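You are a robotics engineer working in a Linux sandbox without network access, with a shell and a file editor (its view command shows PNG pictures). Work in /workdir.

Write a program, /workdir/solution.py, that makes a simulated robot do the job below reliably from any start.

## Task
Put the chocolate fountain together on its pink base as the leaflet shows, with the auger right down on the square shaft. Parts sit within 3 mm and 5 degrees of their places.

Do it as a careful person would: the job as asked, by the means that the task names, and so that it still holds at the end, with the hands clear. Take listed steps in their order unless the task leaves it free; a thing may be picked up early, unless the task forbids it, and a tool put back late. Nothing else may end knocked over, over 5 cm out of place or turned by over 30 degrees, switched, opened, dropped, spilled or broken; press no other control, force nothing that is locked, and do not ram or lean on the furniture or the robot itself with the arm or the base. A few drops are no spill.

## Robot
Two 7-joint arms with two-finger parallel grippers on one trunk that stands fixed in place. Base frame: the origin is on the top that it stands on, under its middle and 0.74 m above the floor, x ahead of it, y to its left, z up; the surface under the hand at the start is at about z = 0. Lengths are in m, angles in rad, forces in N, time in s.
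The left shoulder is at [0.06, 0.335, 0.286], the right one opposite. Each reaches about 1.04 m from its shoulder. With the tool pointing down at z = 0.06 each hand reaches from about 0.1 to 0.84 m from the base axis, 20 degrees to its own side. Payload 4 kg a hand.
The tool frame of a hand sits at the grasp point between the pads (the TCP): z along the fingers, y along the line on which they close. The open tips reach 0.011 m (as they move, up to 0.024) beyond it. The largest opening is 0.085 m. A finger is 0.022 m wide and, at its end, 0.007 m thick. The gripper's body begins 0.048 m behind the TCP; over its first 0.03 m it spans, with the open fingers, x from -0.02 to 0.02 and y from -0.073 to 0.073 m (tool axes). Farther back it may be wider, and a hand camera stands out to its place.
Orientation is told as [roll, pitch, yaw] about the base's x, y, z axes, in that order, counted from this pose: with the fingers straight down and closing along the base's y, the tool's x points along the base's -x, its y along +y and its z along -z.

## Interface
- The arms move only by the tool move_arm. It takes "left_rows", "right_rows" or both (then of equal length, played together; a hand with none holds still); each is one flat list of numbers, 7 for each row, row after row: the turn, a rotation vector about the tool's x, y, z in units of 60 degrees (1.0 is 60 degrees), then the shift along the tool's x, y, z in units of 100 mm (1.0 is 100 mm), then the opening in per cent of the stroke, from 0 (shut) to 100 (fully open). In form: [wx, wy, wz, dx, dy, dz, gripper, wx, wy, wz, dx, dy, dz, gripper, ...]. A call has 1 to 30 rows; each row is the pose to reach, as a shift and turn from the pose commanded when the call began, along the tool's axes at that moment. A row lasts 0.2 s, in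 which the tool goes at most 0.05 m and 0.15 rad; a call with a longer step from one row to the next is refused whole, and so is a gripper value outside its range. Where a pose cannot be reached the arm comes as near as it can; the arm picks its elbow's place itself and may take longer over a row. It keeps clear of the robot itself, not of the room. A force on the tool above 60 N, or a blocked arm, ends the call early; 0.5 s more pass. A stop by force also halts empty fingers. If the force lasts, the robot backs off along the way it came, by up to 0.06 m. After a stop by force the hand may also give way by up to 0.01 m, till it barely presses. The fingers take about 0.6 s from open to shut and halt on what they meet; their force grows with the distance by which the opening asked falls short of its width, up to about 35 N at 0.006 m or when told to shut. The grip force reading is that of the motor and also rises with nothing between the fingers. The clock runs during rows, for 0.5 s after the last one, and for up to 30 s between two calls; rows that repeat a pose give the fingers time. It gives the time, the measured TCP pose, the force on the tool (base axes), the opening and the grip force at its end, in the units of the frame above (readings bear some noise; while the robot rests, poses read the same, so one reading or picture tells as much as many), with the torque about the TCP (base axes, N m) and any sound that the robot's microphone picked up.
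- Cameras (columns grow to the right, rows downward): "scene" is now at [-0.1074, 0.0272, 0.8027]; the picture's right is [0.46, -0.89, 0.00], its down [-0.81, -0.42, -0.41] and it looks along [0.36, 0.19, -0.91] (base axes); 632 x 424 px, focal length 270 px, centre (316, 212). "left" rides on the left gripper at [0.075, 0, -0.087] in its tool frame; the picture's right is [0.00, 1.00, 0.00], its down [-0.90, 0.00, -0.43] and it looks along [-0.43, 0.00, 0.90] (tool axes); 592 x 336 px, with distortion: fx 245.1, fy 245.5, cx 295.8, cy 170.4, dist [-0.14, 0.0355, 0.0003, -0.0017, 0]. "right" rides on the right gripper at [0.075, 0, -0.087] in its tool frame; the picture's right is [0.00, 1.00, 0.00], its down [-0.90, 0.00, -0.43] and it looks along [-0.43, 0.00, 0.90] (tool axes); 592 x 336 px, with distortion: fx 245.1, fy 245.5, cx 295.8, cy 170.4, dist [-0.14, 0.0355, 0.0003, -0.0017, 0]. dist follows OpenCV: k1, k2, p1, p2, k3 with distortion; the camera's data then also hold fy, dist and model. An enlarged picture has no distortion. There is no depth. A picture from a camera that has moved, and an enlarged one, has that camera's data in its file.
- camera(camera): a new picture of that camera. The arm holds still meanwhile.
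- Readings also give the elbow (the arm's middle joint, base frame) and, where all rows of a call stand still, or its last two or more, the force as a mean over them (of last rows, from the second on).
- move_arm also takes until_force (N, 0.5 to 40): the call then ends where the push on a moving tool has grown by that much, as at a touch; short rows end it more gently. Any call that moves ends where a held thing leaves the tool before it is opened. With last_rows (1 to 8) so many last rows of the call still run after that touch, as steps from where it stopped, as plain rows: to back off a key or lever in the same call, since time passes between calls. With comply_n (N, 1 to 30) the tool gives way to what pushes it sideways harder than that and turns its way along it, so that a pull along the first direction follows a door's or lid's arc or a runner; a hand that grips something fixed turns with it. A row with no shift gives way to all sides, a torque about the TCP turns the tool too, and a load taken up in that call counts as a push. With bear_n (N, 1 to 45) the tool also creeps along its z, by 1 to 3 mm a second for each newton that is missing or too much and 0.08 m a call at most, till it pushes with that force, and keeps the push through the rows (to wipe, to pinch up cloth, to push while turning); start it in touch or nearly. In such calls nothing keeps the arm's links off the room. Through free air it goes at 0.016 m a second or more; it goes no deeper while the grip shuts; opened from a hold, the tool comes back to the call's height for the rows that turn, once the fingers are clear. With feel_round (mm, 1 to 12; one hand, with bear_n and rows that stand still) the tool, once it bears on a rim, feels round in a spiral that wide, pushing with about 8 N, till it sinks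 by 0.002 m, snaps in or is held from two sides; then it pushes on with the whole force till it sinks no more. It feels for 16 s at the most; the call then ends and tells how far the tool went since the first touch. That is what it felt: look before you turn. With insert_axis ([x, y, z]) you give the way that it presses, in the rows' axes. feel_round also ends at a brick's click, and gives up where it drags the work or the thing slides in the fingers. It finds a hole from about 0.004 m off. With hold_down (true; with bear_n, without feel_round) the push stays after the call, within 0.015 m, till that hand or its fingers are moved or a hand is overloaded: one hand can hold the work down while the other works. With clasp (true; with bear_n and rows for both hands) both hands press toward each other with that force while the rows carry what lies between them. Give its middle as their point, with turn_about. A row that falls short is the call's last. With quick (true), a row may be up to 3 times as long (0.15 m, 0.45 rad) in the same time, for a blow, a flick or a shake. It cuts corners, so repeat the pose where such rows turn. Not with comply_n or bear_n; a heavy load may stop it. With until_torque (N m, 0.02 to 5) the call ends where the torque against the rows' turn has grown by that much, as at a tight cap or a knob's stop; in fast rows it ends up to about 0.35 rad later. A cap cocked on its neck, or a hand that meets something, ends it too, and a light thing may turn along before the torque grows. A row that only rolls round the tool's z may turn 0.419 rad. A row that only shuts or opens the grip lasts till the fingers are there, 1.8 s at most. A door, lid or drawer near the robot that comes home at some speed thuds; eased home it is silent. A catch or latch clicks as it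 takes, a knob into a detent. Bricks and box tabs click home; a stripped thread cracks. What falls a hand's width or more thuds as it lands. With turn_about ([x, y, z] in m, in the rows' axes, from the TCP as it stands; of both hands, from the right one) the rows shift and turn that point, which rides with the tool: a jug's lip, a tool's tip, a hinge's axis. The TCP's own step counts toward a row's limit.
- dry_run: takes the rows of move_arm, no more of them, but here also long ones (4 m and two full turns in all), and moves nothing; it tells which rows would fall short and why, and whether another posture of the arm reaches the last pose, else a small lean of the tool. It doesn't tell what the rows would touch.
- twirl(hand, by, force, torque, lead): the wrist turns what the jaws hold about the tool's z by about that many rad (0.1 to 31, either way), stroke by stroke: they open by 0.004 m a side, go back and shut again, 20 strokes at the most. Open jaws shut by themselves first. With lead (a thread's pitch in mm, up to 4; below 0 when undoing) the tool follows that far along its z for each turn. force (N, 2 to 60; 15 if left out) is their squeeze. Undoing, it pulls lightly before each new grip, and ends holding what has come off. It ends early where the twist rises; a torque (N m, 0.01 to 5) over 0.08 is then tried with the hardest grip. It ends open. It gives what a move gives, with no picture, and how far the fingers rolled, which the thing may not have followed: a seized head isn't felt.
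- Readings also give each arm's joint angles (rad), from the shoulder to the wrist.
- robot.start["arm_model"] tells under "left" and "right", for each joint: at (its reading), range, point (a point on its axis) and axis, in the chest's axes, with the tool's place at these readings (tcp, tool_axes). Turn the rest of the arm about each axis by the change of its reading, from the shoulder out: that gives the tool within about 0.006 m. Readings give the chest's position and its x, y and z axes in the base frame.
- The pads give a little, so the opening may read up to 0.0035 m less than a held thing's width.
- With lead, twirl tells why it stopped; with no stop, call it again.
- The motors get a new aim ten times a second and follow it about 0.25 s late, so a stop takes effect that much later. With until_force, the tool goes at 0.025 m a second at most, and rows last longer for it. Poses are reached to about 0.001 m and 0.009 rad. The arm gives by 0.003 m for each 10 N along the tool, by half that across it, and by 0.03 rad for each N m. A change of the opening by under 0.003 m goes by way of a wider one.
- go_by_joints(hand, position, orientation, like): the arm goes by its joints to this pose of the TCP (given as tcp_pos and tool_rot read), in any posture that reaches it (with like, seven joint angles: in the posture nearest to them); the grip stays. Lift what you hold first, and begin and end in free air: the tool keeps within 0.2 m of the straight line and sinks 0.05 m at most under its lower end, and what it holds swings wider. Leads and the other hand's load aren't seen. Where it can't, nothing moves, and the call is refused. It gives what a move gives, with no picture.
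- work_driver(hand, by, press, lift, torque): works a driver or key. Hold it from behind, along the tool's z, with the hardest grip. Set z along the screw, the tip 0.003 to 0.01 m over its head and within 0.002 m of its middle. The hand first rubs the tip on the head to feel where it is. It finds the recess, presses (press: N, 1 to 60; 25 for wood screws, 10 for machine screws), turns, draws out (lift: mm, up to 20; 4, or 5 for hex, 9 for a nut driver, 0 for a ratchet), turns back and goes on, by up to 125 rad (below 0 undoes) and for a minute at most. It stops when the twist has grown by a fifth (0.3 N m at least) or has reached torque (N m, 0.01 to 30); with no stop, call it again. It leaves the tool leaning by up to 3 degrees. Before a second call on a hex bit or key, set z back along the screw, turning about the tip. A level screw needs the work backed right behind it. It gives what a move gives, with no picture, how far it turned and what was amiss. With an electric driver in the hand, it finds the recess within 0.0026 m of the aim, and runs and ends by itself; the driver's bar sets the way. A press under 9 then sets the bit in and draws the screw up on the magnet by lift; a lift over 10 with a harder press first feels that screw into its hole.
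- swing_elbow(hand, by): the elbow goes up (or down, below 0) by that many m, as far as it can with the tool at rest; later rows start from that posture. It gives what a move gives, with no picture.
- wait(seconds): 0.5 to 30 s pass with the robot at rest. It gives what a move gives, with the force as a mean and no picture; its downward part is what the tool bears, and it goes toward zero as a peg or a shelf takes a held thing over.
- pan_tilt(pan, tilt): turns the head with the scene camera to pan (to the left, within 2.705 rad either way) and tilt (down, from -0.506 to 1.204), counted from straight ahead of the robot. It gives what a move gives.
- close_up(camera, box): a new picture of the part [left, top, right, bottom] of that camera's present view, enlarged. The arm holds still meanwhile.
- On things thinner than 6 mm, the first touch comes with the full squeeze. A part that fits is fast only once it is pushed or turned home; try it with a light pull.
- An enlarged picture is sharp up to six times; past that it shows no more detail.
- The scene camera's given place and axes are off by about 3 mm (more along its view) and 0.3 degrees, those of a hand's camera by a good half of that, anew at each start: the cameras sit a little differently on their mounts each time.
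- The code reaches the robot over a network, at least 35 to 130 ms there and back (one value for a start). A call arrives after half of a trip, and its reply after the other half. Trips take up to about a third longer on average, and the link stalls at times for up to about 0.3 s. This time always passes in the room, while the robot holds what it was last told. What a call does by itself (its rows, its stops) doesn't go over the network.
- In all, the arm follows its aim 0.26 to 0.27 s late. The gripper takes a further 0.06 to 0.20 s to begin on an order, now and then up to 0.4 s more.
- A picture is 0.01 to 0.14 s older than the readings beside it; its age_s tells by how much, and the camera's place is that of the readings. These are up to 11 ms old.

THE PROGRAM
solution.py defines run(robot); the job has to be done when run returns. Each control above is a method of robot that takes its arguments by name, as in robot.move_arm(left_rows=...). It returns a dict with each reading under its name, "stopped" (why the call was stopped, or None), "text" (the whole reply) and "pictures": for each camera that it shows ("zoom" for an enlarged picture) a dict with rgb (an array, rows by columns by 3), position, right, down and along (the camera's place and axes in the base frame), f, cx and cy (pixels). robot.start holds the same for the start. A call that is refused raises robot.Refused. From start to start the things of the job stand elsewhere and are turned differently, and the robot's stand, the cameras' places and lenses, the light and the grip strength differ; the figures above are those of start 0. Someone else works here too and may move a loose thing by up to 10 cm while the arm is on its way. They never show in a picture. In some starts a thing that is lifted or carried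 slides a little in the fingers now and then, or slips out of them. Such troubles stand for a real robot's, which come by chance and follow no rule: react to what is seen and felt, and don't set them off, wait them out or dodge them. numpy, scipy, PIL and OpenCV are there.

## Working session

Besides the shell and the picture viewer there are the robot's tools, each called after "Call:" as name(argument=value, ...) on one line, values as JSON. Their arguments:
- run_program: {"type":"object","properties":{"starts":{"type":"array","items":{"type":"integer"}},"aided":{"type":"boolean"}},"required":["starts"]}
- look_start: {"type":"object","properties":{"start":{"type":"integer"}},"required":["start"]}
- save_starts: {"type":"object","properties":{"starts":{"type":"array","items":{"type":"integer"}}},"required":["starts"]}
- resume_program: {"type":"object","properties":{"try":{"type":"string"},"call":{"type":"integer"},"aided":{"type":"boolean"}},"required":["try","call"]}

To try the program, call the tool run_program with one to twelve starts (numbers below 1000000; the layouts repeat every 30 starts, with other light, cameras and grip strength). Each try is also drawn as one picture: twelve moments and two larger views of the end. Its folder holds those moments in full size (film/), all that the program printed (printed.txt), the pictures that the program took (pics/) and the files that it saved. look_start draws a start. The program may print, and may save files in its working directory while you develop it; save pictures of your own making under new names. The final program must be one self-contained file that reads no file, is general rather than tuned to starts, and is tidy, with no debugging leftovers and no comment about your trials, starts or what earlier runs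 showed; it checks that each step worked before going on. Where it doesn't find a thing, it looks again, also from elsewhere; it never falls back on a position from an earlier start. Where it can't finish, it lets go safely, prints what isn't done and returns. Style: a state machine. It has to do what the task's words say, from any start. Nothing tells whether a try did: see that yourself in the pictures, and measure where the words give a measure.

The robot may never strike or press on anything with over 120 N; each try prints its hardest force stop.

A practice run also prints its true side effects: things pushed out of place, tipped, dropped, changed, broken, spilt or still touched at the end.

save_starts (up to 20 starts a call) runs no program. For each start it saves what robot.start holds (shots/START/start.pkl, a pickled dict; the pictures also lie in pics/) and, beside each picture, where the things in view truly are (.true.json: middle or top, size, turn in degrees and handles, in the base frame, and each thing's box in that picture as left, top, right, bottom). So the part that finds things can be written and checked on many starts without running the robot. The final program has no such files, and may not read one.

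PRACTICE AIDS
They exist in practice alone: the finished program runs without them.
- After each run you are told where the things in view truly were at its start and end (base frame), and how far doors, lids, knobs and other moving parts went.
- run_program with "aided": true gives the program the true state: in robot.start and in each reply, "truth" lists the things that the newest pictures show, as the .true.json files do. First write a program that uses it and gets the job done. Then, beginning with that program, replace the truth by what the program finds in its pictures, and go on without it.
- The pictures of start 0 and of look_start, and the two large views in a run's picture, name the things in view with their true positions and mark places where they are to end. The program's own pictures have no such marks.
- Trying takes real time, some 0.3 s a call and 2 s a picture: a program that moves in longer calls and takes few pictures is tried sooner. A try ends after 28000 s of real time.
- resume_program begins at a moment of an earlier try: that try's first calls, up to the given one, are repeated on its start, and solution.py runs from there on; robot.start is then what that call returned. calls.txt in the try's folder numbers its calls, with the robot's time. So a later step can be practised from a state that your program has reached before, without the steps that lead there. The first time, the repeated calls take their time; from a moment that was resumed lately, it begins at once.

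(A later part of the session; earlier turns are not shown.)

```bash
cd /workdir && ls && ls src dev && wc -l src/*.py
```

```text
__pycache__
dev
pics
runs
shots
solution.py
src
start0
dev:
__pycache__
build.sh
cal.pkl
data.py
e1.py
e2.py
e3.py
e4.py
e5.py
e6.py
e7.py
e8.py
ed.py
full.py
k1.py
k2.py
k3.py
m1.py
m2.py
m3.py
m4.py
meas.py
mk.sh
p1.py
p2.py
p3.py
p4.py
sheet.py
show.py
src_v1
src_v2
t1.py
t10.py
t11.py
t12.py
t13.py
t14.py
t15.py
t16.py
t17.py
t2.py
t3.py
t4.py
t5.py
t6.py
t7.py
t8.py
t9.py
v1.py
vlib.py
wrap.py
xlib.py

src:
a_base.py
b_parts.py
c_vision.py
d_arm.py
e_rig.py
f_plan.py
g_find.py
h_eyes.py
i_job.py
  110 src/a_base.py
  226 src/b_parts.py
  203 src/c_vision.py
  173 src/d_arm.py
  113 src/e_rig.py
  287 src/f_plan.py
  101 src/g_find.py
  121 src/h_eyes.py
  300 src/i_job.py
 1634 total
```

```bash
cd /workdir && cat src/a_base.py src/b_parts.py
```

```text
"""Put the chocolate fountain together on its pink base, in the leaflet's order.

Every part is a solid of revolution with a few ribs, so it is found and measured by fitting the
edges of its model to the pictures. A planner picks hand, grasp and posture for each part, and a
state machine fetches it, lowers it by touch and checks that it sits.
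Lengths are in m and angles in rad; only the parts' drawings are written in mm.
"""
from dataclasses import dataclass
from functools import lru_cache

import cv2
import numpy as np
from scipy.optimize import least_squares
from scipy.sparse.csgraph import shortest_path
from scipy.spatial.transform import Rotation

MM = 1e-3
DEG = np.pi / 180
HANDS = ("left", "right")
UP = np.array([0.0, 0.0, 1.0])
FINGERS_DOWN = np.diag([-1.0, 1.0, -1.0])


def other(hand):
    return HANDS[1 - HANDS.index(hand)]


class GiveUp(Exception):
    """The job cannot go on."""


class Dropped(Exception):
    """The part has left the fingers."""


# ---------------------------------------------------------------- frames

def turn(vector):
    """Rotation matrices for rotation vectors of any leading shape."""
    vector = np.asarray(vector, float)
    return Rotation.from_rotvec(vector.reshape(-1, 3)).as_matrix().reshape(vector.shape + (3,))


def turn_of(matrix):
    return Rotation.from_matrix(matrix.reshape(-1, 3, 3)).as_rotvec().reshape(matrix.shape[:-1])


def about_z(angle):
    return turn(np.multiply.outer(angle, UP))


def frame(place=(0, 0, 0), axes=np.eye(3)):
    place, axes = np.asarray(place, float), np.asarray(axes, float)
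    pose = np.zeros(np.broadcast_shapes(place.shape[:-1], axes.shape[:-2]) + (4, 4))
    pose[..., :3, :3], pose[..., :3, 3], pose[..., 3, 3] = axes, place, 1
    return pose


def upright(x, y, z=0.0, yaw=0.0):
    return frame(np.stack(np.broadcast_arrays(x, y, z), -1), about_z(yaw))


def shifted(pose, by):
    return frame(pose[..., :3, 3] + by, pose[..., :3, :3])


def carry(pose, points):
    return points @ np.swapaxes(pose[..., :3, :3], -1, -2) + pose[..., None, :3, 3]


def local(pose, points):
    return (points - pose[..., None, :3, 3]) @ pose[..., :3, :3]


def blend(start, end, share):
    """The pose that lies the given share of the way from one pose to another."""
    swing = turn_of(start[:3, :3].T @ end[:3, :3])
    return frame(start[:3, 3] + np.multiply.outer(share, end[:3, 3] - start[:3, 3]),
                 start[:3, :3] @ turn(np.multiply.outer(share, swing)))


def yaw_of(pose):
    return np.arctan2(pose[..., 1, 0] - pose[..., 0, 1], pose[..., 0, 0] + pose[..., 1, 1])


def lean_of(pose):
    return np.arccos(np.clip(pose[2, 2], -1, 1))


def apart(one, other):
    return np.linalg.norm(one[:2, 3] - other[:2, 3])


def offset(one, other):
    """How far and by what angle two poses differ."""
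    return np.linalg.norm(one[:3, 3] - other[:3, 3]), np.linalg.norm(turn_of(one[:3, :3].T @ other[:3, :3]))


def wrap(angle, period=2 * np.pi):
    return (angle + period / 2) % period - period / 2


def unit(vectors):
    return vectors / (np.linalg.norm(vectors, axis=-1, keepdims=True) + 1e-12)


def polar(radius, angle, height):
    return np.stack(np.broadcast_arrays(radius * np.cos(angle), radius * np.sin(angle), height), -1)


# ---------------------------------------------------------------- the parts

CELL = 0.25
AURA = 130


def lookup(image, columns, rows):
    return image[np.clip(rows + 0.5, 0, image.shape[0] - 1).astype(np.int32),
                 np.clip(columns + 0.5, 0, image.shape[1] - 1).astype(np.int32)]


def stroke(corners, step=1.0):
    """Points along a line through the corners (mm), and its direction at each."""
    corners = np.asarray(corners, float)
    points, ways = [], []
    for start, end in zip(corners, corners[1:]):
        count = max(1, round(np.linalg.norm(end - start) / step))
        points.append(start + np.outer((np.arange(count) + 0.5) / count, end - start))
        ways.append(np.tile(unit(end - start), (count, 1)))
    return np.vstack(points), np.vstack(ways)


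def section_map(outline, size):
    cells = np.zeros(size, np.uint8)
    cv2.fillPoly(cells, [np.round((np.array(outline) / CELL - 0.5) * 16).astype(np.int32)], 1, shift=4)
    return cells.astype(bool)


@dataclass
class Ribs:
    """What breaks a part's roundness: count equal features, with the edges of one of them."""
    count: int
    lines: list
    section: list = None
    covers: object = None


@dataclass(eq=False)
class Part:
    """A solid of revolution: its half section (r, z), the circles and walls that show as edges."""
    name: str
    section: list
    rings: list
    walls: list
    ribs: Ribs = None

    def __post_init__(self):
        corners = np.array(self.section + (self.ribs and self.ribs.section or []), float)
        self.radius, self.height = corners.max(0) * MM
        self.period = 2 * np.pi / self.ribs.count if self.ribs else 0.0
        size = (corners.max(0)[::-1] / CELL + 2).astype(int)
        self.body = section_map(self.section, size)
        self.rib_body = section_map(self.ribs.section, size) if self.ribs and self.ribs.section else None
        air = np.ones((round(self.height / MM) + 2 * AURA, round(self.radius / MM) + AURA), np.uint8)
        for outline in filter(None, (self.section, self.ribs and self.ribs.section)):
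            cv2.fillPoly(air, [np.rint(np.add(outline, (0, AURA))).astype(np.int32)], 0)
        self.aura = cv2.distanceTransform(air, cv2.DIST_L2, cv2.DIST_MASK_PRECISE) * MM
        hull = cv2.approxPolyDP(cv2.convexHull(corners.astype(np.float32)), 2, True)[:, 0]
        self.skin = np.vstack([polar(r, np.linspace(0, 2 * np.pi, 1 + int(r / 4.5), endpoint=False), z)
                               for r, z in np.vstack([hull, stroke(np.vstack([hull, hull[:1]]), 40)[0]])]) * MM

    def middle(self, pose):
        return pose[..., :3, 3] + pose[..., :3, 2] * self.height / 2

    def distance(self, points):
        """How far points in the part's frame are from it, with its ribs taken as going all round."""
        return lookup(self.aura, np.hypot(points[..., 0], points[..., 1]) / MM, points[..., 2] / MM + AURA)

    def contains(self, points):
        x, y, z = np.moveaxis(points / MM, -1, 0)
        r = np.hypot(x, y)
        row, column = np.floor(z / CELL).astype(int), (r / CELL).astype(int)
        near = (row >= 0) & (row < self.body.shape[0]) & (column < self.body.shape[1])
        inside = np.zeros(r.shape, bool)
        inside[near] = self.body[row[near], column[near]]
        if self.rib_body is not None:
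            near[near] = self.rib_body[row[near], column[near]]
            inside[near] |= self.ribs.covers(r[near], wrap(np.arctan2(y[near], x[near]), self.period), z[near])
        return inside

    def hides(self, points, eye, skip=0.0):
        """Whether the part stands between points and an eye, all in its own frame."""
        way = unit(eye - points)
        flat = np.maximum((way[:, :2] ** 2).sum(1), 1e-9)
        middle = -(points[:, :2] * way[:, :2]).sum(1) / flat
        spread = middle ** 2 - ((points[:, :2] ** 2).sum(1) - self.radius ** 2) / flat
        half = np.sqrt(np.maximum(spread, 0))
        ends = np.sort((np.array([[0], [self.height]]) - points[:, 2]) / (way[:, 2] + 1e-9), 0)
        first = np.maximum(np.maximum(middle - half, ends[0]), skip)
        last = np.minimum(middle + half, ends[1])
        hidden = np.zeros(len(points), bool)
        rays = np.flatnonzero((spread > 0) & (last > first))
        if len(rays):
            steps = np.linspace(first[rays], last[rays], int((last - first)[rays].max() / (0.8 * MM)) + 2)
            hidden[rays] = self.contains(points[rays] + steps[..., None] * way[rays]).any(0)
        return hidden

    def edges(self, eye, step):
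        """The edge points that an eye sees, their directions, and which belong to the ribs."""
        step, (x, y, z) = step / MM, eye / MM
        points, ways = [], []
        for r, height in self.rings:
            angle = np.linspace(0, 2 * np.pi, max(10, int(2 * np.pi * r / step)), endpoint=False)
            points.append(polar(r, angle, height))
            ways.append(polar(1, angle + np.pi / 2, 0))
        for wall in self.walls:
            at, along = stroke(wall, step)
            cosine = (at[:, 0] + along[:, 0] * (z - at[:, 1]) / along[:, 1]) / (np.hypot(x, y) + 1e-9)
            at, along, cosine = (v[abs(cosine) < 1] for v in (at, along, cosine))
            for side in (1, -1):
                angle = np.arctan2(y, x) + side * np.arccos(cosine)
                points.append(polar(at[:, 0], angle, at[:, 1]))
                ways.append(polar(along[:, 0], angle, along[:, 1]))
        round_count = sum(map(len, points))
        for line in self.ribs.lines if self.ribs else ():
            at, along = stroke(line, step)
            for axes in about_z(np.arange(self.ribs.count) * self.period):
                points.append(at @ axes.T)
                ways.append(along @ axes.T)
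        points, ways = np.vstack(points) * MM, np.vstack(ways)
        ribbed = np.arange(len(points)) >= round_count
        sight = unit(eye - points)
        across = np.cross(sight, ways)
        aside = 0.45 * MM * unit(across)
        seen = ~(self.hides(points + aside, eye, 0.7 * MM) & self.hides(points - aside, eye, 0.7 * MM))
        seen &= np.linalg.norm(across, axis=1) > 0.25
        return points[seen], ways[seen], ribbed[seen]


def arc(radius, half, height, count=4):
    return list(polar(radius, np.linspace(-half, half, count), height))


def tier(name, rim, collar, bore, top):
    shoulder = top - 12
    angle = np.linspace(0, 87, 13) * DEG
    dome = list(zip(collar + (rim - collar) * np.cos(angle), 2 + (shoulder - 1.5) * np.sin(angle)))
    section = [(rim, 0)] + dome + [(collar, shoulder), (collar, top), (bore, top), (bore, shoulder - 1.5), (rim - 12, 10),
                                   (rim - 2, 0)]
    return Part(name, section, [(rim, 0), (collar, top), (bore, top), (bore, shoulder - 1.5)],
                [dome, [(collar, shoulder), (collar, top)]])


def shaft():
    lines = [[(4, 4, 69), (4, 4, 81)], [(4, -4, 81), (4, 4, 81), (2.2, 2.2, 84), (2.2, -2.2, 84)]]
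    return Ribs(4, lines, [(0, 69), (5.7, 69), (5.7, 81), (3.1, 84), (0, 84)],
                lambda r, angle, z: r * np.cos(angle) < np.interp(z, (81, 84), (4, 2.2)))


def lugs(inner=26.3, outer=30.3, half=15 * DEG, foot=2.6, top=19.5):
    lines = [arc(outer, half, top), arc(inner, half, top)]
    for side in (half, -half):
        lines += [polar(np.array([outer, outer, inner, inner]), side, np.array([foot, top, top, foot]))]
    return Ribs(4, lines, [(inner, foot), (outer, foot), (outer, top), (inner, top)],
                lambda r, angle, z: abs(angle) < half)


def flight(turns, radius=13.0):
    """Points on the upper face of the auger's flight, so many turns on from its upper end."""
    return polar(radius, (2 * turns + 1) * np.pi, 132 + 17.2 * turns)


def flights(thick=1.2):
    edge = flight(np.linspace(-6.5, 0, 200))
    foot, top = edge[0, 2] - thick, edge[-1, 2]
    return Ribs(1, [edge, edge - thick * UP, flight(0, np.array([5, 13]))], [(4, foot), (13, foot), (13, top), (4, top)],
                lambda r, angle, z: (flight(angle / (2 * np.pi) - 0.5)[..., 2] - z) % 17.2 < thick)


def windows(radius=24.7, size=4.5, height=7.0):
    angle = np.linspace(0, 2 * np.pi, 11)
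    return Ribs(4, [polar(radius, size * np.cos(angle) / radius, height + size * np.sin(angle))])


def fins(half=1.1):
    section = [(7.5, 0), (19.5, 0), (21.5, 3), (21.5, 4.5), (7.5, 7.5)]
    lines = [[(r, side, z) for r, z in section] for side in (half, -half)]
    return Ribs(6, lines + [[(21.5, -half, 4), (21.5, half, 4)]], section,
                lambda r, angle, z: r * abs(np.sin(angle)) < half)


BASE = Part("base", [(0, 0), (70, 0), (70, 8), (66.2, 50), (60, 56.4), (8.8, 56.4), (8.8, 68), (7.4, 69.4), (0, 69.4)],
            [(66.2, 50), (60, 56.4), (8.8, 56.4), (7.4, 69.4)], [[(70, 8), (66.2, 50)], [(8.8, 56.4), (8.8, 68)]], shaft())
BASIN = Part("basin", [(9.3, 0), (68, 0), (82.7, 35.8), (79.7, 35.8), (66, 2.6), (12.4, 2.6), (12.4, 11.7), (9.3, 11.7)],
             [(82.7, 35.8), (79.7, 35.8), (68, 0), (66, 2.6), (12.4, 11.7), (9.3, 11.7)], [[(68, 0), (82.7, 35.8)]], lugs())
AUGER = Part("auger", [(0, 0), (13, 0), (13, 3), (8.8, 4), (8.8, 17), (4.7, 18), (4.7, 139), (2.6, 143), (2.6, 164),
                       (1.2, 166), (0, 166)], [(13, 0), (13, 3), (2.6, 164), (1.2, 166)],
             [[(8.8, 4), (8.8, 17)], [(4.7, 18), (4.7, 139), (2.6, 143), (2.6, 164)]], flights())
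STOREYS = [(24.7, 0, 62), (22.7, 62, 96), (20.3, 96, 129), (18.0, 129, 155)]
TOWER = Part("tower", [(15, 0)] + [(r, z) for r, low, high in STOREYS for z in (low, high - 1)] + [(17.3, 155), (15, 155)],
             [(24.7, 0), (15, 155), (17.3, 155)] + [(r, high - 1) for r, low, high in STOREYS[:3]],
             [[(r, low), (r, high - 1)] for r, low, high in STOREYS], windows())
LARGE = tier("large tier", 58.1, 26.4, 23.3, 35)
MIDDLE = tier("middle tier", 47.6, 23.9, 20.9, 32)
SMALL = tier("small tier", 36.6, 21.4, 18.4, 29)
CROWN = Part("crown", [(18.5, 0), (21.8, 0), (21.8, 9.5), (24.9, 12.6), (27.6, 28), (25, 28), (22.3, 11.5), (14.4, 11.5),
                       (14.4, 9.5), (18.5, 9.5)], [(27.6, 28), (25, 28), (22.3, 11.5), (14.4, 11.5), (21.8, 0), (24.9, 12.6)],
             [[(21.8, 0), (21.8, 9.5)], [(24.9, 12.6), (27.6, 28)]])
STABILISER = Part("stabiliser", [(0, 0), (8, 0), (8, 29.5), (4.5, 33), (0, 33)], [(8, 29.5), (4.5, 33)],
                  [[(8, 0), (8, 29.5)]], fins())
PARTS = (BASE, BASIN, AUGER, TOWER, LARGE, MIDDLE, SMALL, CROWN, STABILISER)


@dataclass(frozen=True)
class Step:
    """One step of the leaflet. Heights are in mm; seat and entry are those of the part's foot above the table."""
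    part: Part
    seat: float          # where it ends
    entry: float         # where it begins to slip over what is there already
    width: float         # between the fingers
    waist: float         # where the fingers pinch it, above its foot
    fingertip: float     # the fingers' lowest point above its foot
    tilts: tuple         # the least, the best and the greatest angle (degrees) between fingers and axis
    steady: float        # the lean (degrees) from which it still falls back on its foot


STEPS = (Step(BASIN, 56.4, 84, 59.5, 14, 6.5, (0, 0, 45), 30),
         Step(AUGER, 69.4, 84, 26, 114, 103, (0, 0, 90), 0),
         Step(TOWER, 59.7, 235.4, 36, 142, 131, (0, 0, 90), 0),
         Step(LARGE, 100, 235.4, 52.5, 31, 24.5, (56, 62, 70), 55),
         Step(MIDDLE, 138, 235.4, 47.5, 28, 21.5, (46, 55, 70), 55),
         Step(SMALL, 172.5, 235.4, 42.5, 25, 18.5, (0, 0, 65), 50),
         Step(CROWN, 205, 235.4, 55.4, 26, 12, (0, 0, 65), 38),
         Step(STABILISER, 218, 235.4, 16, 23, 18, (0, 0, 65), 30))
```

```bash
cd /workdir && cat src/c_vision.py
```

```text
# ---------------------------------------------------------------- pictures

def camera_pose(data):
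    return frame(data["position"], turn(turn_of(np.column_stack([data["right"], data["down"], data["along"]]))))


class View:
    """A camera's geometry, corrected by what is known of its mount's error."""

    def __init__(self, data, given, mount):
        self.size = np.array(data["rgb"].shape[1::-1])
        self.focal = np.array([data["f"], data.get("fy", data["f"])], float)
        self.centre = np.array([data["cx"], data["cy"]]) - 0.5
        self.lens, self.given = data.get("dist"), given
        self.set_mount(mount)

    def set_mount(self, mount):
        self.pose = self.given @ frame(mount[:3], turn(mount[3:]))
        self.eye = self.pose[:3, 3]

    def project(self, points):
        seen = (points - self.eye) @ self.pose[:3, :3]
        flat = seen[..., :2] / np.maximum(seen[..., 2:], 1e-3)
        if self.lens is not None:
            k1, k2, p1, p2 = self.lens[:4]
            flat = np.clip(flat, -3, 3)
            x, y, r2 = flat[..., 0], flat[..., 1], (flat ** 2).sum(-1)
            flat = flat * (1 + k1 * r2 + k2 * r2 ** 2)[..., None] + np.stack(
                [2 * p1 * x * y + p2 * (r2 + 2 * x * x), 2 * p2 * x * y + p1 * (r2 + 2 * y * y)], -1)
        return self.centre + self.focal * flat

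    def trace(self, poses, points, ways):
        """The pixels of a thing's edge points, and the edges' normals there."""
        pixels = self.project(carry(poses, points))
        return pixels, unit(self.project(carry(poses, points + ways * 0.1 * MM)) - pixels)[..., ::-1] * (-1, 1)

    def shows(self, points, border=3):
        pixels = self.project(points)
        return ((pixels >= border) & (pixels < self.size - border)).all(-1)

    def grain(self, point):
        """How much of the world one pixel spans at a point."""
        return max((point - self.eye) @ self.pose[:3, 2], 0.02) / self.focal[0]


class Picture(View):
    def __init__(self, data, mount):
        super().__init__(data, camera_pose(data), mount)
        self.tones = cv2.GaussianBlur(np.log(data["rgb"].astype(np.float32) + 20), (0, 0), 0.7)
        green = cv2.GaussianBlur(np.log(data["rgb"] + np.float32(8)) @ np.float32((-0.7, 1, -0.3)), (0, 0), 1)
        self.hue = green - np.percentile(green, 90)
        self.green = np.clip((self.hue + 0.14) / 0.08, 0, 1)

    def table_at(self, points):
        """How much the picture looks like the green table at these points, from 0 to 1."""
        return lookup(self.green, *np.moveaxis(self.project(points), -1, 0))

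    def sample(self, image, pixels):
        pixels = pixels.astype(np.float32)
        return cv2.remap(image, pixels[..., 0], pixels[..., 1], cv2.INTER_LINEAR, borderMode=cv2.BORDER_REPLICATE)


def edge_field(tones, blur):
    """Each pixel's edge as a complex number: its sureness, at twice the angle of its normal."""
    slope = (cv2.Sobel(tones, cv2.CV_32F, 1, 0) + 1j * cv2.Sobel(tones, cv2.CV_32F, 0, 1)) / 8
    doubled = (slope * slope).mean(-1)
    doubled /= abs(doubled) + 0.015 ** 2
    return cv2.GaussianBlur(doubled.real, (0, 0), blur) + 1j * cv2.GaussianBlur(doubled.imag, (0, 0), blur)


class Edges:
    """A picture's edges, on a coarser scale."""

    def __init__(self, picture, shrink, blur):
        self.shrink = min(1.0, shrink)
        small = cv2.resize(picture.tones, None, fx=self.shrink, fy=self.shrink, interpolation=cv2.INTER_AREA)
        self.field = np.pad(edge_field(small, blur)[1:-1, 1:-1], 1)

    def agreement(self, pixels, normals):
        """From 1 where an edge with that normal runs through the pixel, to -1 where one runs across."""
        pixels = (pixels + 0.5) * self.shrink - 0.5
        return (lookup(self.field, pixels[..., 0], pixels[..., 1]) * (normals[..., 0] - 1j * normals[..., 1]) ** 2).real


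@dataclass
class Fit:
    """A part's pose in a picture, and the edge points (in the part's frame) that bear it out."""
    picture: Picture
    pose: np.ndarray
    match: float = 0.0
    cover: float = 0.0
    rib_match: float = 0.0
    points: np.ndarray = None
    normals: np.ndarray = None
    pixels: np.ndarray = None
    rise: float = 0.0

    def sound(self):
        return self.match > 0.36 and self.cover > 0.25

    def misses(self, pose):
        return ((self.picture.project(carry(pose, self.points)) - self.pixels) * self.normals).sum(-1)


class Fitter:
    """Fits one part to one picture. hidden(points, eye) tells what other things cover."""

    def __init__(self, picture, part, pose, hidden):
        self.picture, self.part, self.hidden = picture, part, hidden
        self.grain = picture.grain(part.middle(pose))
        self.edges = Edges(picture, self.grain / (0.5 * MM), 0.7)

    def outline(self, pose, step):
        """The visible edge points, their normals in the picture, which are ribs, and the share in view."""
        points, ways, ribbed = self.part.edges(local(pose, self.picture.eye)[0], step)
        placed = carry(pose, points)
        seen = self.picture.shows(placed) & ~self.hidden(placed, self.picture.eye)
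        return points[seen], self.picture.trace(pose, points[seen], ways[seen])[1], ribbed[seen], seen.mean()

    def best_of(self, pose, changes, ribs_only=False):
        """Of the poses pose @ changes, the one whose edges agree best with the picture, and its score."""
        points, normals, ribbed, _ = self.outline(pose, max(2 * MM, self.part.radius / 12) if not ribs_only else MM)
        if ribs_only:
            points, normals = points[ribbed], normals[ribbed]
        scores = self.edges.agreement(self.picture.project(carry(pose @ changes, points)), normals).sum(-1) / (len(points) + 10)
        return scores.max(), pose @ changes[scores.argmax()]

    def search(self, pose, reach, turns=1, depth=0.0):
        """The best pose on a grid across the part's axis and to some depth along it, in so many turns about it."""
        step = max(0.7 * MM, self.grain)
        across, along = (np.arange(-(span // size), span // size + 1) * size for span, size in ((reach, step), (depth, 2 * step)))
        grid = upright(*(v.ravel() for v in np.meshgrid(across, across, along)))
        tries = [self.best_of(pose @ upright(0, 0, 0, k * self.part.period / turns), grid) for k in range(turns)]
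        return max(tries, key=lambda found: found[0])[1]

    def search_turn(self, pose, turns=30):
        tries = [self.best_of(pose @ upright(0, 0, 0, yaw), np.eye(4)[None], True)
                 for yaw in np.arange(turns) * self.part.period / turns]
        return max(tries, key=lambda found: found[0])[1]

    def edge_offsets(self, pixels, normals, reach):
        """How far along each normal the likeliest edge lies (pixels), and whether there is one."""
        span = int(reach * 1.5) + 2
        ticks = np.arange(-span - 1, span + 2.0)
        strip = sum(self.picture.sample(self.picture.tones, pixels[:, None] + ticks[:, None] * normals[:, None]
                                        + side * normals[:, None, ::-1] * (1, -1)) for side in (-1.5, 0, 1.5)) / 3
        slope = np.sqrt(((strip[:, 2:] - strip[:, :-2]) ** 2).mean(-1)) / 2
        before, here, after = slope[:, :-2], slope[:, 1:-1], slope[:, 2:]
        peak = (here > before) & (here >= after) & (here > 0.012) & (here > 0.2 * slope.max(1, keepdims=True))
        offset = ticks[2:-2] + 0.5 * (after - before) / np.maximum(2 * here - before - after, 1e-6)
        merit = peak * here / (here + 0.03) * np.exp(-0.5 * (offset / reach) ** 2)
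        choice = np.arange(len(pixels)), merit.argmax(1)
        return offset[choice], merit[choice] > 0.02

    def refine(self, pose, slack, ribs=True, pivot=0.0):
        """Draws the model onto the edges. slack: how freely it may shift and turn about a height on its axis."""
        slack = np.array(slack, float)
        free = np.flatnonzero(slack)
        hinge, back = pose @ upright(0, 0, pivot), upright(0, 0, -pivot)
        change = np.zeros(6)

        def posed(change):
            return hinge @ frame(change[..., :3], turn(change[..., 3:])) @ back

        for index, reach in enumerate((1.2, 1.0, 0.7, 0.5, 0.4, 0.3)):
            reach = max(reach * MM / self.grain, 1.0)
            if index % 3 == 0:
                points, normals, ribbed, cover = self.outline(posed(change), max(MM, 2 * self.grain))
                used = ~ribbed | ribs
                if used.sum() < 20:
                    return Fit(self.picture, pose)
            pixels = self.picture.project(carry(posed(change), points))
            offset, found = self.edge_offsets(pixels, normals, reach)
            moved = self.picture.project(carry(posed(change + 1e-5 * np.eye(6)[free]), points))
            slopes = ((moved - pixels) * normals).sum(-1).T / 1e-5
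            stiffness, step = np.diag(slack[free] ** -2.0), np.zeros(len(free))
            for _ in range(4):
                weight = (found & used) / (1 + ((offset - slopes @ step) / (0.5 * reach)) ** 2) ** 2 / 4
                step = np.linalg.solve(slopes.T * weight @ slopes + stiffness,
                                       slopes.T @ (weight * offset) - stiffness @ change[free])
            change[free] += step
        good = found & (abs(offset - slopes @ step) < max(0.35 * MM / self.grain, 0.8))
        sure = good * np.clip(self.edges.agreement(pixels, normals) * 3, 0, 1)
        kept = good & used
        return Fit(self.picture, posed(change), sure[used].mean(), cover, sure[ribbed].sum() / (ribbed.sum() + 5),
                   points[kept], normals[kept], (pixels + offset[:, None] * normals)[kept])

    def standing(self, pose, reach):
        """Fits the part as standing on the plane of the pose, within reach of it."""
        slim = self.part in (AUGER, STABILISER)
        found = self.search(self.search(pose, reach, 6 if slim else 1), 0.002, 12 if slim else 1, 0.003 * (self.part is not AUGER))
        fit = self.refine(found, (0.01, 0.01, 0.001, 0, 0, 0.5 * slim), ribs=slim)
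        if fit.sound() and self.part.ribs and not slim:
            ribbed = self.refine(self.search_turn(fit.pose), (0, 0, 0, 0, 0, 0.1))
            fit.points = carry(np.linalg.inv(ribbed.pose) @ fit.pose, fit.points)
            fit.pose, fit.rib_match = ribbed.pose, ribbed.rib_match
        if fit.sound():
            sight = carry(fit.pose, fit.points).mean(0) - self.picture.eye
            fit.rise = (fit.pose - pose)[:3, 3] @ pose[:3, 2]
            fit.pose = shifted(fit.pose, -fit.rise * sight * (sight @ pose[:3, 2]) / ((sight @ pose[:3, 2]) ** 2 + 0.02 * sight @ sight))
        return fit
```

```bash
cd /workdir && cat src/d_arm.py src/e_rig.py
```

```text
# ---------------------------------------------------------------- the arms and the room

STROKE = 0.085
PAD_HALF = 0.011
PAD_BALLS = 16
LINK_BALLS = 12


def tip_reach(opening):
    """How far beyond the TCP the fingers end; they grow longer as they shut."""
    return np.interp(opening, (0.026, 0.04, 0.055, 0.07, STROKE), (0.0225, 0.0215, 0.02, 0.0165, 0.011))


def hand_balls(opening):
    """Balls (x, y, z, radius) in the tool frame that fill pads, finger links, palm, camera and wrist."""
    half, tip = opening / 2, tip_reach(opening)
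    balls = [(x, side * (half + 0.004), tip - back, 0.006)
             for side in (1, -1) for x in (0.006, -0.006) for back in (0.006, 0.016, 0.026, 0.036)]
    for side in (1, -1):
        balls += [(0, side * (half + 0.015), tip - 0.045, 0.016), (0, side * (half / 2 + 0.033), -0.06, 0.02),
                  (0, side * 0.04, -0.085, 0.021), (0, side * (half / 2 + 0.006), -0.06, 0.02),
                  (0.062, side * 0.03, -0.152, 0.023)]
    balls += [(0, 0, -0.073, 0.025), (-0.044, 0, -0.094, 0.017), (-0.044, 0, -0.11, 0.017), (0.085, 0, -0.099, 0.02),
              (0.06, 0, -0.12, 0.016), (0.062, 0, -0.152, 0.023), (0, 0, -0.112, 0.041), (0, 0, -0.145, 0.045)]
    return np.array(balls + [(0, 0, -back, 0.053) for back in (0.185, 0.225, 0.265, 0.31)])


def grasps(step, yaw, tilt):
    """Tool poses in the part's frame, leaning by tilt with the camera uppermost."""
    axes = turn(np.multiply.outer(tilt, (0, 1, 0))) @ FINGERS_DOWN
    corner = polar(PAD_HALF * np.cos(2 * tilt), 0, step.fingertip * MM)
    return upright(0, 0, 0, yaw) @ frame(corner - axes @ (-PAD_HALF, 0, tip_reach(step.width * MM)), axes)


def pinches(step, yaw, tilt, bite):
    """Tool poses from any side of the part, with the fingertips so far past its waist."""
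    axes = about_z(yaw) @ turn(np.multiply.outer(tilt, (0, 1, 0))) @ FINGERS_DOWN
    return backed(frame(UP * step.waist * MM, axes), tip_reach(step.width * MM) - bite)


def backed(tool, by):
    return tool @ upright(0, 0, -by)


def dread(gap, wanted):
    """A cost that grows from nothing at the wanted gap to one at none, and is endless beyond."""
    return np.where(gap > 0, np.clip(1 - gap / wanted, 0, 1) ** 2, np.inf)


def from_line(points, start, end):
    way = np.subtract(end, start)
    share = np.clip((points - start) @ way / (way @ way), 0, 1)
    return np.linalg.norm(points - start - share[..., None] * way, axis=-1)


class Arm:
    """One arm's kinematics, for many postures at once."""

    def __init__(self, model, chest):
        self.rest = np.array(model["at"])
        self.low, self.high = np.transpose(model["range"])
        self.axes, self.points = unit(np.array(model["axis"])), np.add(model["point"], chest)
        self.tool = frame(np.add(model["tcp"], chest), turn(turn_of(np.transpose(model["tool_axes"]))))
        self.foot = self.points[0] * (1, 1, 0)
        self.skews = np.cross(np.eye(3), self.axes[:, None])

    def forward(self, joints):
        """The tool's pose, and a point and the direction of each joint's axis."""
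        angles = (joints - self.rest)[..., None, None]
        turns = np.eye(3) + np.sin(angles) * self.skews + (1 - np.cos(angles)) * (self.skews @ self.skews)
        axes, place = np.broadcast_to(np.eye(3), joints.shape[:-1] + (3, 3)), 0.0
        points, ways = [], []
        for index, point in enumerate(self.points):
            points.append(axes @ point + place)
            ways.append(axes @ self.axes[index])
            axes = axes @ turns[..., index, :, :]
            place = points[-1] - axes @ point
        return frame(place, axes) @ self.tool, np.stack(points, -2), np.stack(ways, -2)

    def solve(self, joints, goals, rounds):
        """Steps the postures toward tool poses with the least joint motion; also tells what is left over."""
        for _ in range(rounds):
            tools, points, ways = self.forward(joints)
            place = tools[..., :3, 3]
            error = np.concatenate([3 * (goals[..., :3, 3] - place),
                                    turn_of(goals[..., :3, :3] @ np.swapaxes(tools[..., :3, :3], -1, -2))], -1)
            slopes = np.concatenate([3 * np.cross(ways, place[..., None, :] - points), ways], -1)
            square = np.swapaxes(slopes, -1, -2) @ slopes + 1e-3 * np.eye(6)
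            step = (slopes @ np.linalg.solve(square, error[..., None]))[..., 0]
            step /= np.maximum(abs(step).max(-1, keepdims=True) / 0.5, 1)
            joints = np.clip(joints + step, self.low, self.high)
        return joints, np.linalg.norm(error, axis=-1)

    def track(self, joints, paths):
        """The postures along paths of tool poses, and whether each path can be followed."""
        postures, fine = [], True
        for goals in np.swapaxes(paths, 0, 1):
            joints, left = self.solve(joints, goals, 3)
            postures.append(joints)
            fine = fine & (left < 0.01)
        return np.stack(postures, 1), fine

    def freedom(self, joints):
        """How far a posture is from the nearest joint limit, and from a stretched elbow."""
        return np.minimum(np.minimum(joints - self.low, self.high - joints).min(-1), joints[..., 3] - 0.3)

    def strain(self, postures):
        """The cost of paths that come near a joint limit or a straight wrist."""
        return 3 * dread(self.freedom(postures).min(1) - 0.08, 0.35) + dread(abs(postures[..., 5]).min(1) + 0.01, 0.5)

    def balls(self, joints, opening):
        """Centres and radii of the balls that fill the hand, the forearm and the upper arm."""
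        tools, points, _ = self.forward(joints)
        hand = hand_balls(opening)
        shoulder, elbow, wrist = (points[..., None, index, :] for index in (1, 3, 5))
        share = np.linspace(0, 1, LINK_BALLS // 2, endpoint=False)[:, None]
        centres = [carry(tools, hand[:, :3]), elbow + share[::-1] * (wrist - elbow), shoulder + share * (elbow - shoulder)]
        return np.concatenate(centres, -2), np.append(hand[:, 3], np.full(LINK_BALLS, 0.06))


class Room:
    """What is known of the table and of what stands on it."""

    LEAFLET = np.array([(x, y, z) for x in (-0.21, 0.21) for y, z in ((-0.097, 0), (0.056, 0.265), (0.097, 0))])
    FACES = np.array([(1, 0, 0, 0.21), (-1, 0, 0, 0.21), (0, -0.866, 0.5, 0.085), (0, 0.988, 0.153, 0.096), (0, 0, 1, 0.265)])
    POLE = (((0, 0, 0), (0, 0, 0.17), 0.065), ((0, 0, 0.14), (-0.13, 0, 0.78), 0.04), ((-0.15, 0, 0.8), (-0.1, 0, 0.8), 0.09))

    def __init__(self):
        self.ends = self.far = self.leaflet = None
        self.poses = {}

    def floor(self):
        """The height under which something not yet found may stand."""
        return 0.27 if self.leaflet is None else 0.17 if len(self.poses) < len(PARTS) else 0.0

    def from_leaflet(self, points):
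        if self.leaflet is None:
            return np.ones(points.shape[:-1])
        return (local(self.leaflet, points) @ self.FACES[:, :3].T - self.FACES[:, 3]).max(-1)

    def from_parts(self, points, parts):
        gaps = np.ones(points.shape[:-1])
        for part in parts:
            gaps = np.minimum(gaps, part.distance(local(self.poses[part], points)))
        return gaps

    def distance(self, points, but=()):
        """From everything but the table top and the named parts. Either end of the table may meet a wall."""
        x, y, z = np.moveaxis(points, -1, 0)
        gaps = [y - self.ends[0] + 0.04, self.ends[1] + 0.04 - y, np.maximum(self.far + 0.03 - x, z - 0.33), x + 0.3,
                self.from_leaflet(points), self.from_parts(points, [part for part in self.poses if part not in but])]
        return np.min(gaps + [from_line(points, start, end) - radius for start, end, radius in self.POLE], 0)

    def hides(self, points, eye, but=()):
        """Whether the leaflet, the pole or a known part stands between points and an eye."""
        hidden = np.zeros(len(points), bool)
        if self.leaflet is not None:
            start, end = (local(self.leaflet, v) @ self.FACES[:, :3].T - self.FACES[:, 3] - 0.004 for v in (points, eye))
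            share = start / (start - end + 1e-12)
            hidden |= np.where(start > 0, np.where(end > 0, 2, share), 0).max(1) <= np.where(end > 0, share, 1).min(1)
        for part, pose in self.poses.items():
            if part not in but:
                hidden |= part.hides(local(pose, points), local(pose, eye)[0])
        return hidden


def behind_balls(points, eye, centres, radii):
    way = points - eye
    length = np.linalg.norm(way, axis=1, keepdims=True)
    along = way / length @ (centres - eye).T
    return ((((centres - eye) ** 2).sum(1) - along ** 2 < radii ** 2) & (along > radii) & (along < length)).any(1)


# ---------------------------------------------------------------- the controls

class Rig:
    """The robot's controls and readings, in terms of poses."""

    def __init__(self, robot):
        self.robot, self.now = robot, dict(robot.start)
        self.arms = {hand: Arm(self.now["arm_model"][hand], self.now["chest position"]) for hand in HANDS}
        self.grips = dict.fromkeys(HANDS, 100.0)
        self.wholes = dict(self.now["pictures"])
        self.mounts = {camera: np.zeros(6) for camera in self.wholes}
        self.lenses = {hand: np.linalg.inv(self.tool(hand)) @ camera_pose(self.wholes[hand]) for hand in HANDS}

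    def call(self, control, **arguments):
        reply = getattr(self.robot, control)(**arguments)
        self.now.update(reply)
        if "left the tool" in (reply.get("stopped") or ""):
            raise Dropped
        return reply

    def tool(self, hand):
        axes = Rotation.from_euler("xyz", self.now[hand + "_tool_rot"]).as_matrix() @ FINGERS_DOWN
        return frame(self.now[hand + "_tcp_pos"], axes)

    def joints(self, hand):
        return np.array(self.now[hand + "_joint angles"])

    def opening(self, hand):
        return self.now[hand + "_opening"]

    def force(self, hand):
        return np.array(self.now[hand + "_force"])

    def rows(self, hand, poses):
        steps = np.linalg.inv(self.tool(hand)) @ np.array(poses)
        table = [turn_of(steps[:, :3, :3]) / (60 * DEG), steps[:, :3, 3] * 10, np.full((len(steps), 1), self.grips[hand])]
        return {hand + "_rows": np.hstack(table).ravel().tolist()}

    def play(self, hand, poses, **guard):
        """Runs one row for each pose, and tells whether all of them ran."""
        while len(poses):
            count = 1
            while count < min(30, len(poses)) and offset(self.tool(hand), poses[count])[1] < 2.6:
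                count += 1
            if self.call("move_arm", **self.rows(hand, poses[:count]), **guard)["stopped"]:
                return False
            poses = poses[count:]
        return True

    def follow(self, hand, poses, pace=0.025, **guard):
        """Moves the tool through the poses at so much a row, and tells whether nothing stopped it."""
        rows = [self.tool(hand)]
        for pose in poses:
            distance, angle = offset(rows[-1], pose)
            count = max(1, int(np.ceil(max(distance / pace, angle / min(0.13, 6 * pace)))))
            rows += list(blend(rows[-1], pose, np.arange(1, count + 1) / count))
        return self.play(hand, rows[1:], **guard)

    def shift(self, hand, by, pace, **guard):
        """Moves the tool without a turn, by whole mm: the arm does not resolve less, and would hunt."""
        return self.follow(hand, [shifted(self.tool(hand), np.round(by, 3))], pace, **guard)

    def reaches(self, hand, poses):
        """Whether the arm's own controller can follow the poses from where it stands."""
        picks = np.unique(np.linspace(0, len(poses) - 1, 30).round().astype(int))
        return "fall short" not in self.robot.dry_run(**self.rows(hand, np.array(poses)[picks]))["text"]

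    def grip(self, hand, opening):
        self.grips[hand] = float(np.clip(100 * opening / STROKE, 0, 100))
        self.play(hand, [self.tool(hand)] * 2)

    def swing(self, hand, goal, splits=3):
        """Goes straight in the joints to a posture, in stretches that keep the tool near a straight line."""
        start = self.joints(hand)
        tools = self.arms[hand].forward(np.linspace(start, goal, 11))[0]
        places = tools[:, :3, 3]
        direct = (np.linalg.norm(places - np.linspace(places[0], places[-1], 11), axis=1).max() < 0.08
                  and places[:, 2].min() > places[[0, -1], 2].min() - 0.025 and abs(goal - start)[:6].max() < 1.3)
        if direct or not splits:
            angles = Rotation.from_matrix(tools[-1, :3, :3] @ FINGERS_DOWN).as_euler("xyz")
            try:
                reply = self.call("go_by_joints", hand=hand, position=places[-1].tolist(),
                                  orientation=angles.tolist(), like=goal.tolist())
                return not reply["stopped"] and abs(self.joints(hand) - goal).max() < 0.3
            except self.robot.Refused:
                if not splits:
                    return False
        return self.swing(hand, (start + goal) / 2, splits - 1) and self.swing(hand, goal, splits - 1)

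    def view(self, camera):
        """The camera's present geometry, without taking a picture."""
        given = self.tool(camera) @ self.lenses[camera] if camera in HANDS else camera_pose(self.wholes[camera])
        return View(self.wholes[camera], given, self.mounts[camera])

    def picture(self, camera):
        self.wholes[camera] = self.call("camera", camera=camera)["pictures"][camera]
        return Picture(self.wholes[camera], self.mounts[camera])

    def turn_head(self, pan, tilt):
        self.call("pan_tilt", pan=float(pan), tilt=float(tilt))
        return self.picture("scene")

    def zoom(self, camera, points):
        """An enlarged picture that takes in the points."""
        view = self.view(camera)
        view.set_mount(np.zeros(6))
        pixels = np.clip(view.project(points), 0, view.size)
        size = view.size * np.clip(((np.ptp(pixels, axis=0) + 8) / view.size).max(), 1 / 6, 1)
        corner = np.clip((pixels.min(0) + pixels.max(0) - size) / 2, 0, view.size - size)
        box = np.append(corner, corner + size).round().astype(int).tolist()
        return Picture(self.call("close_up", camera=camera, box=box)["pictures"]["zoom"], self.mounts[camera])
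```

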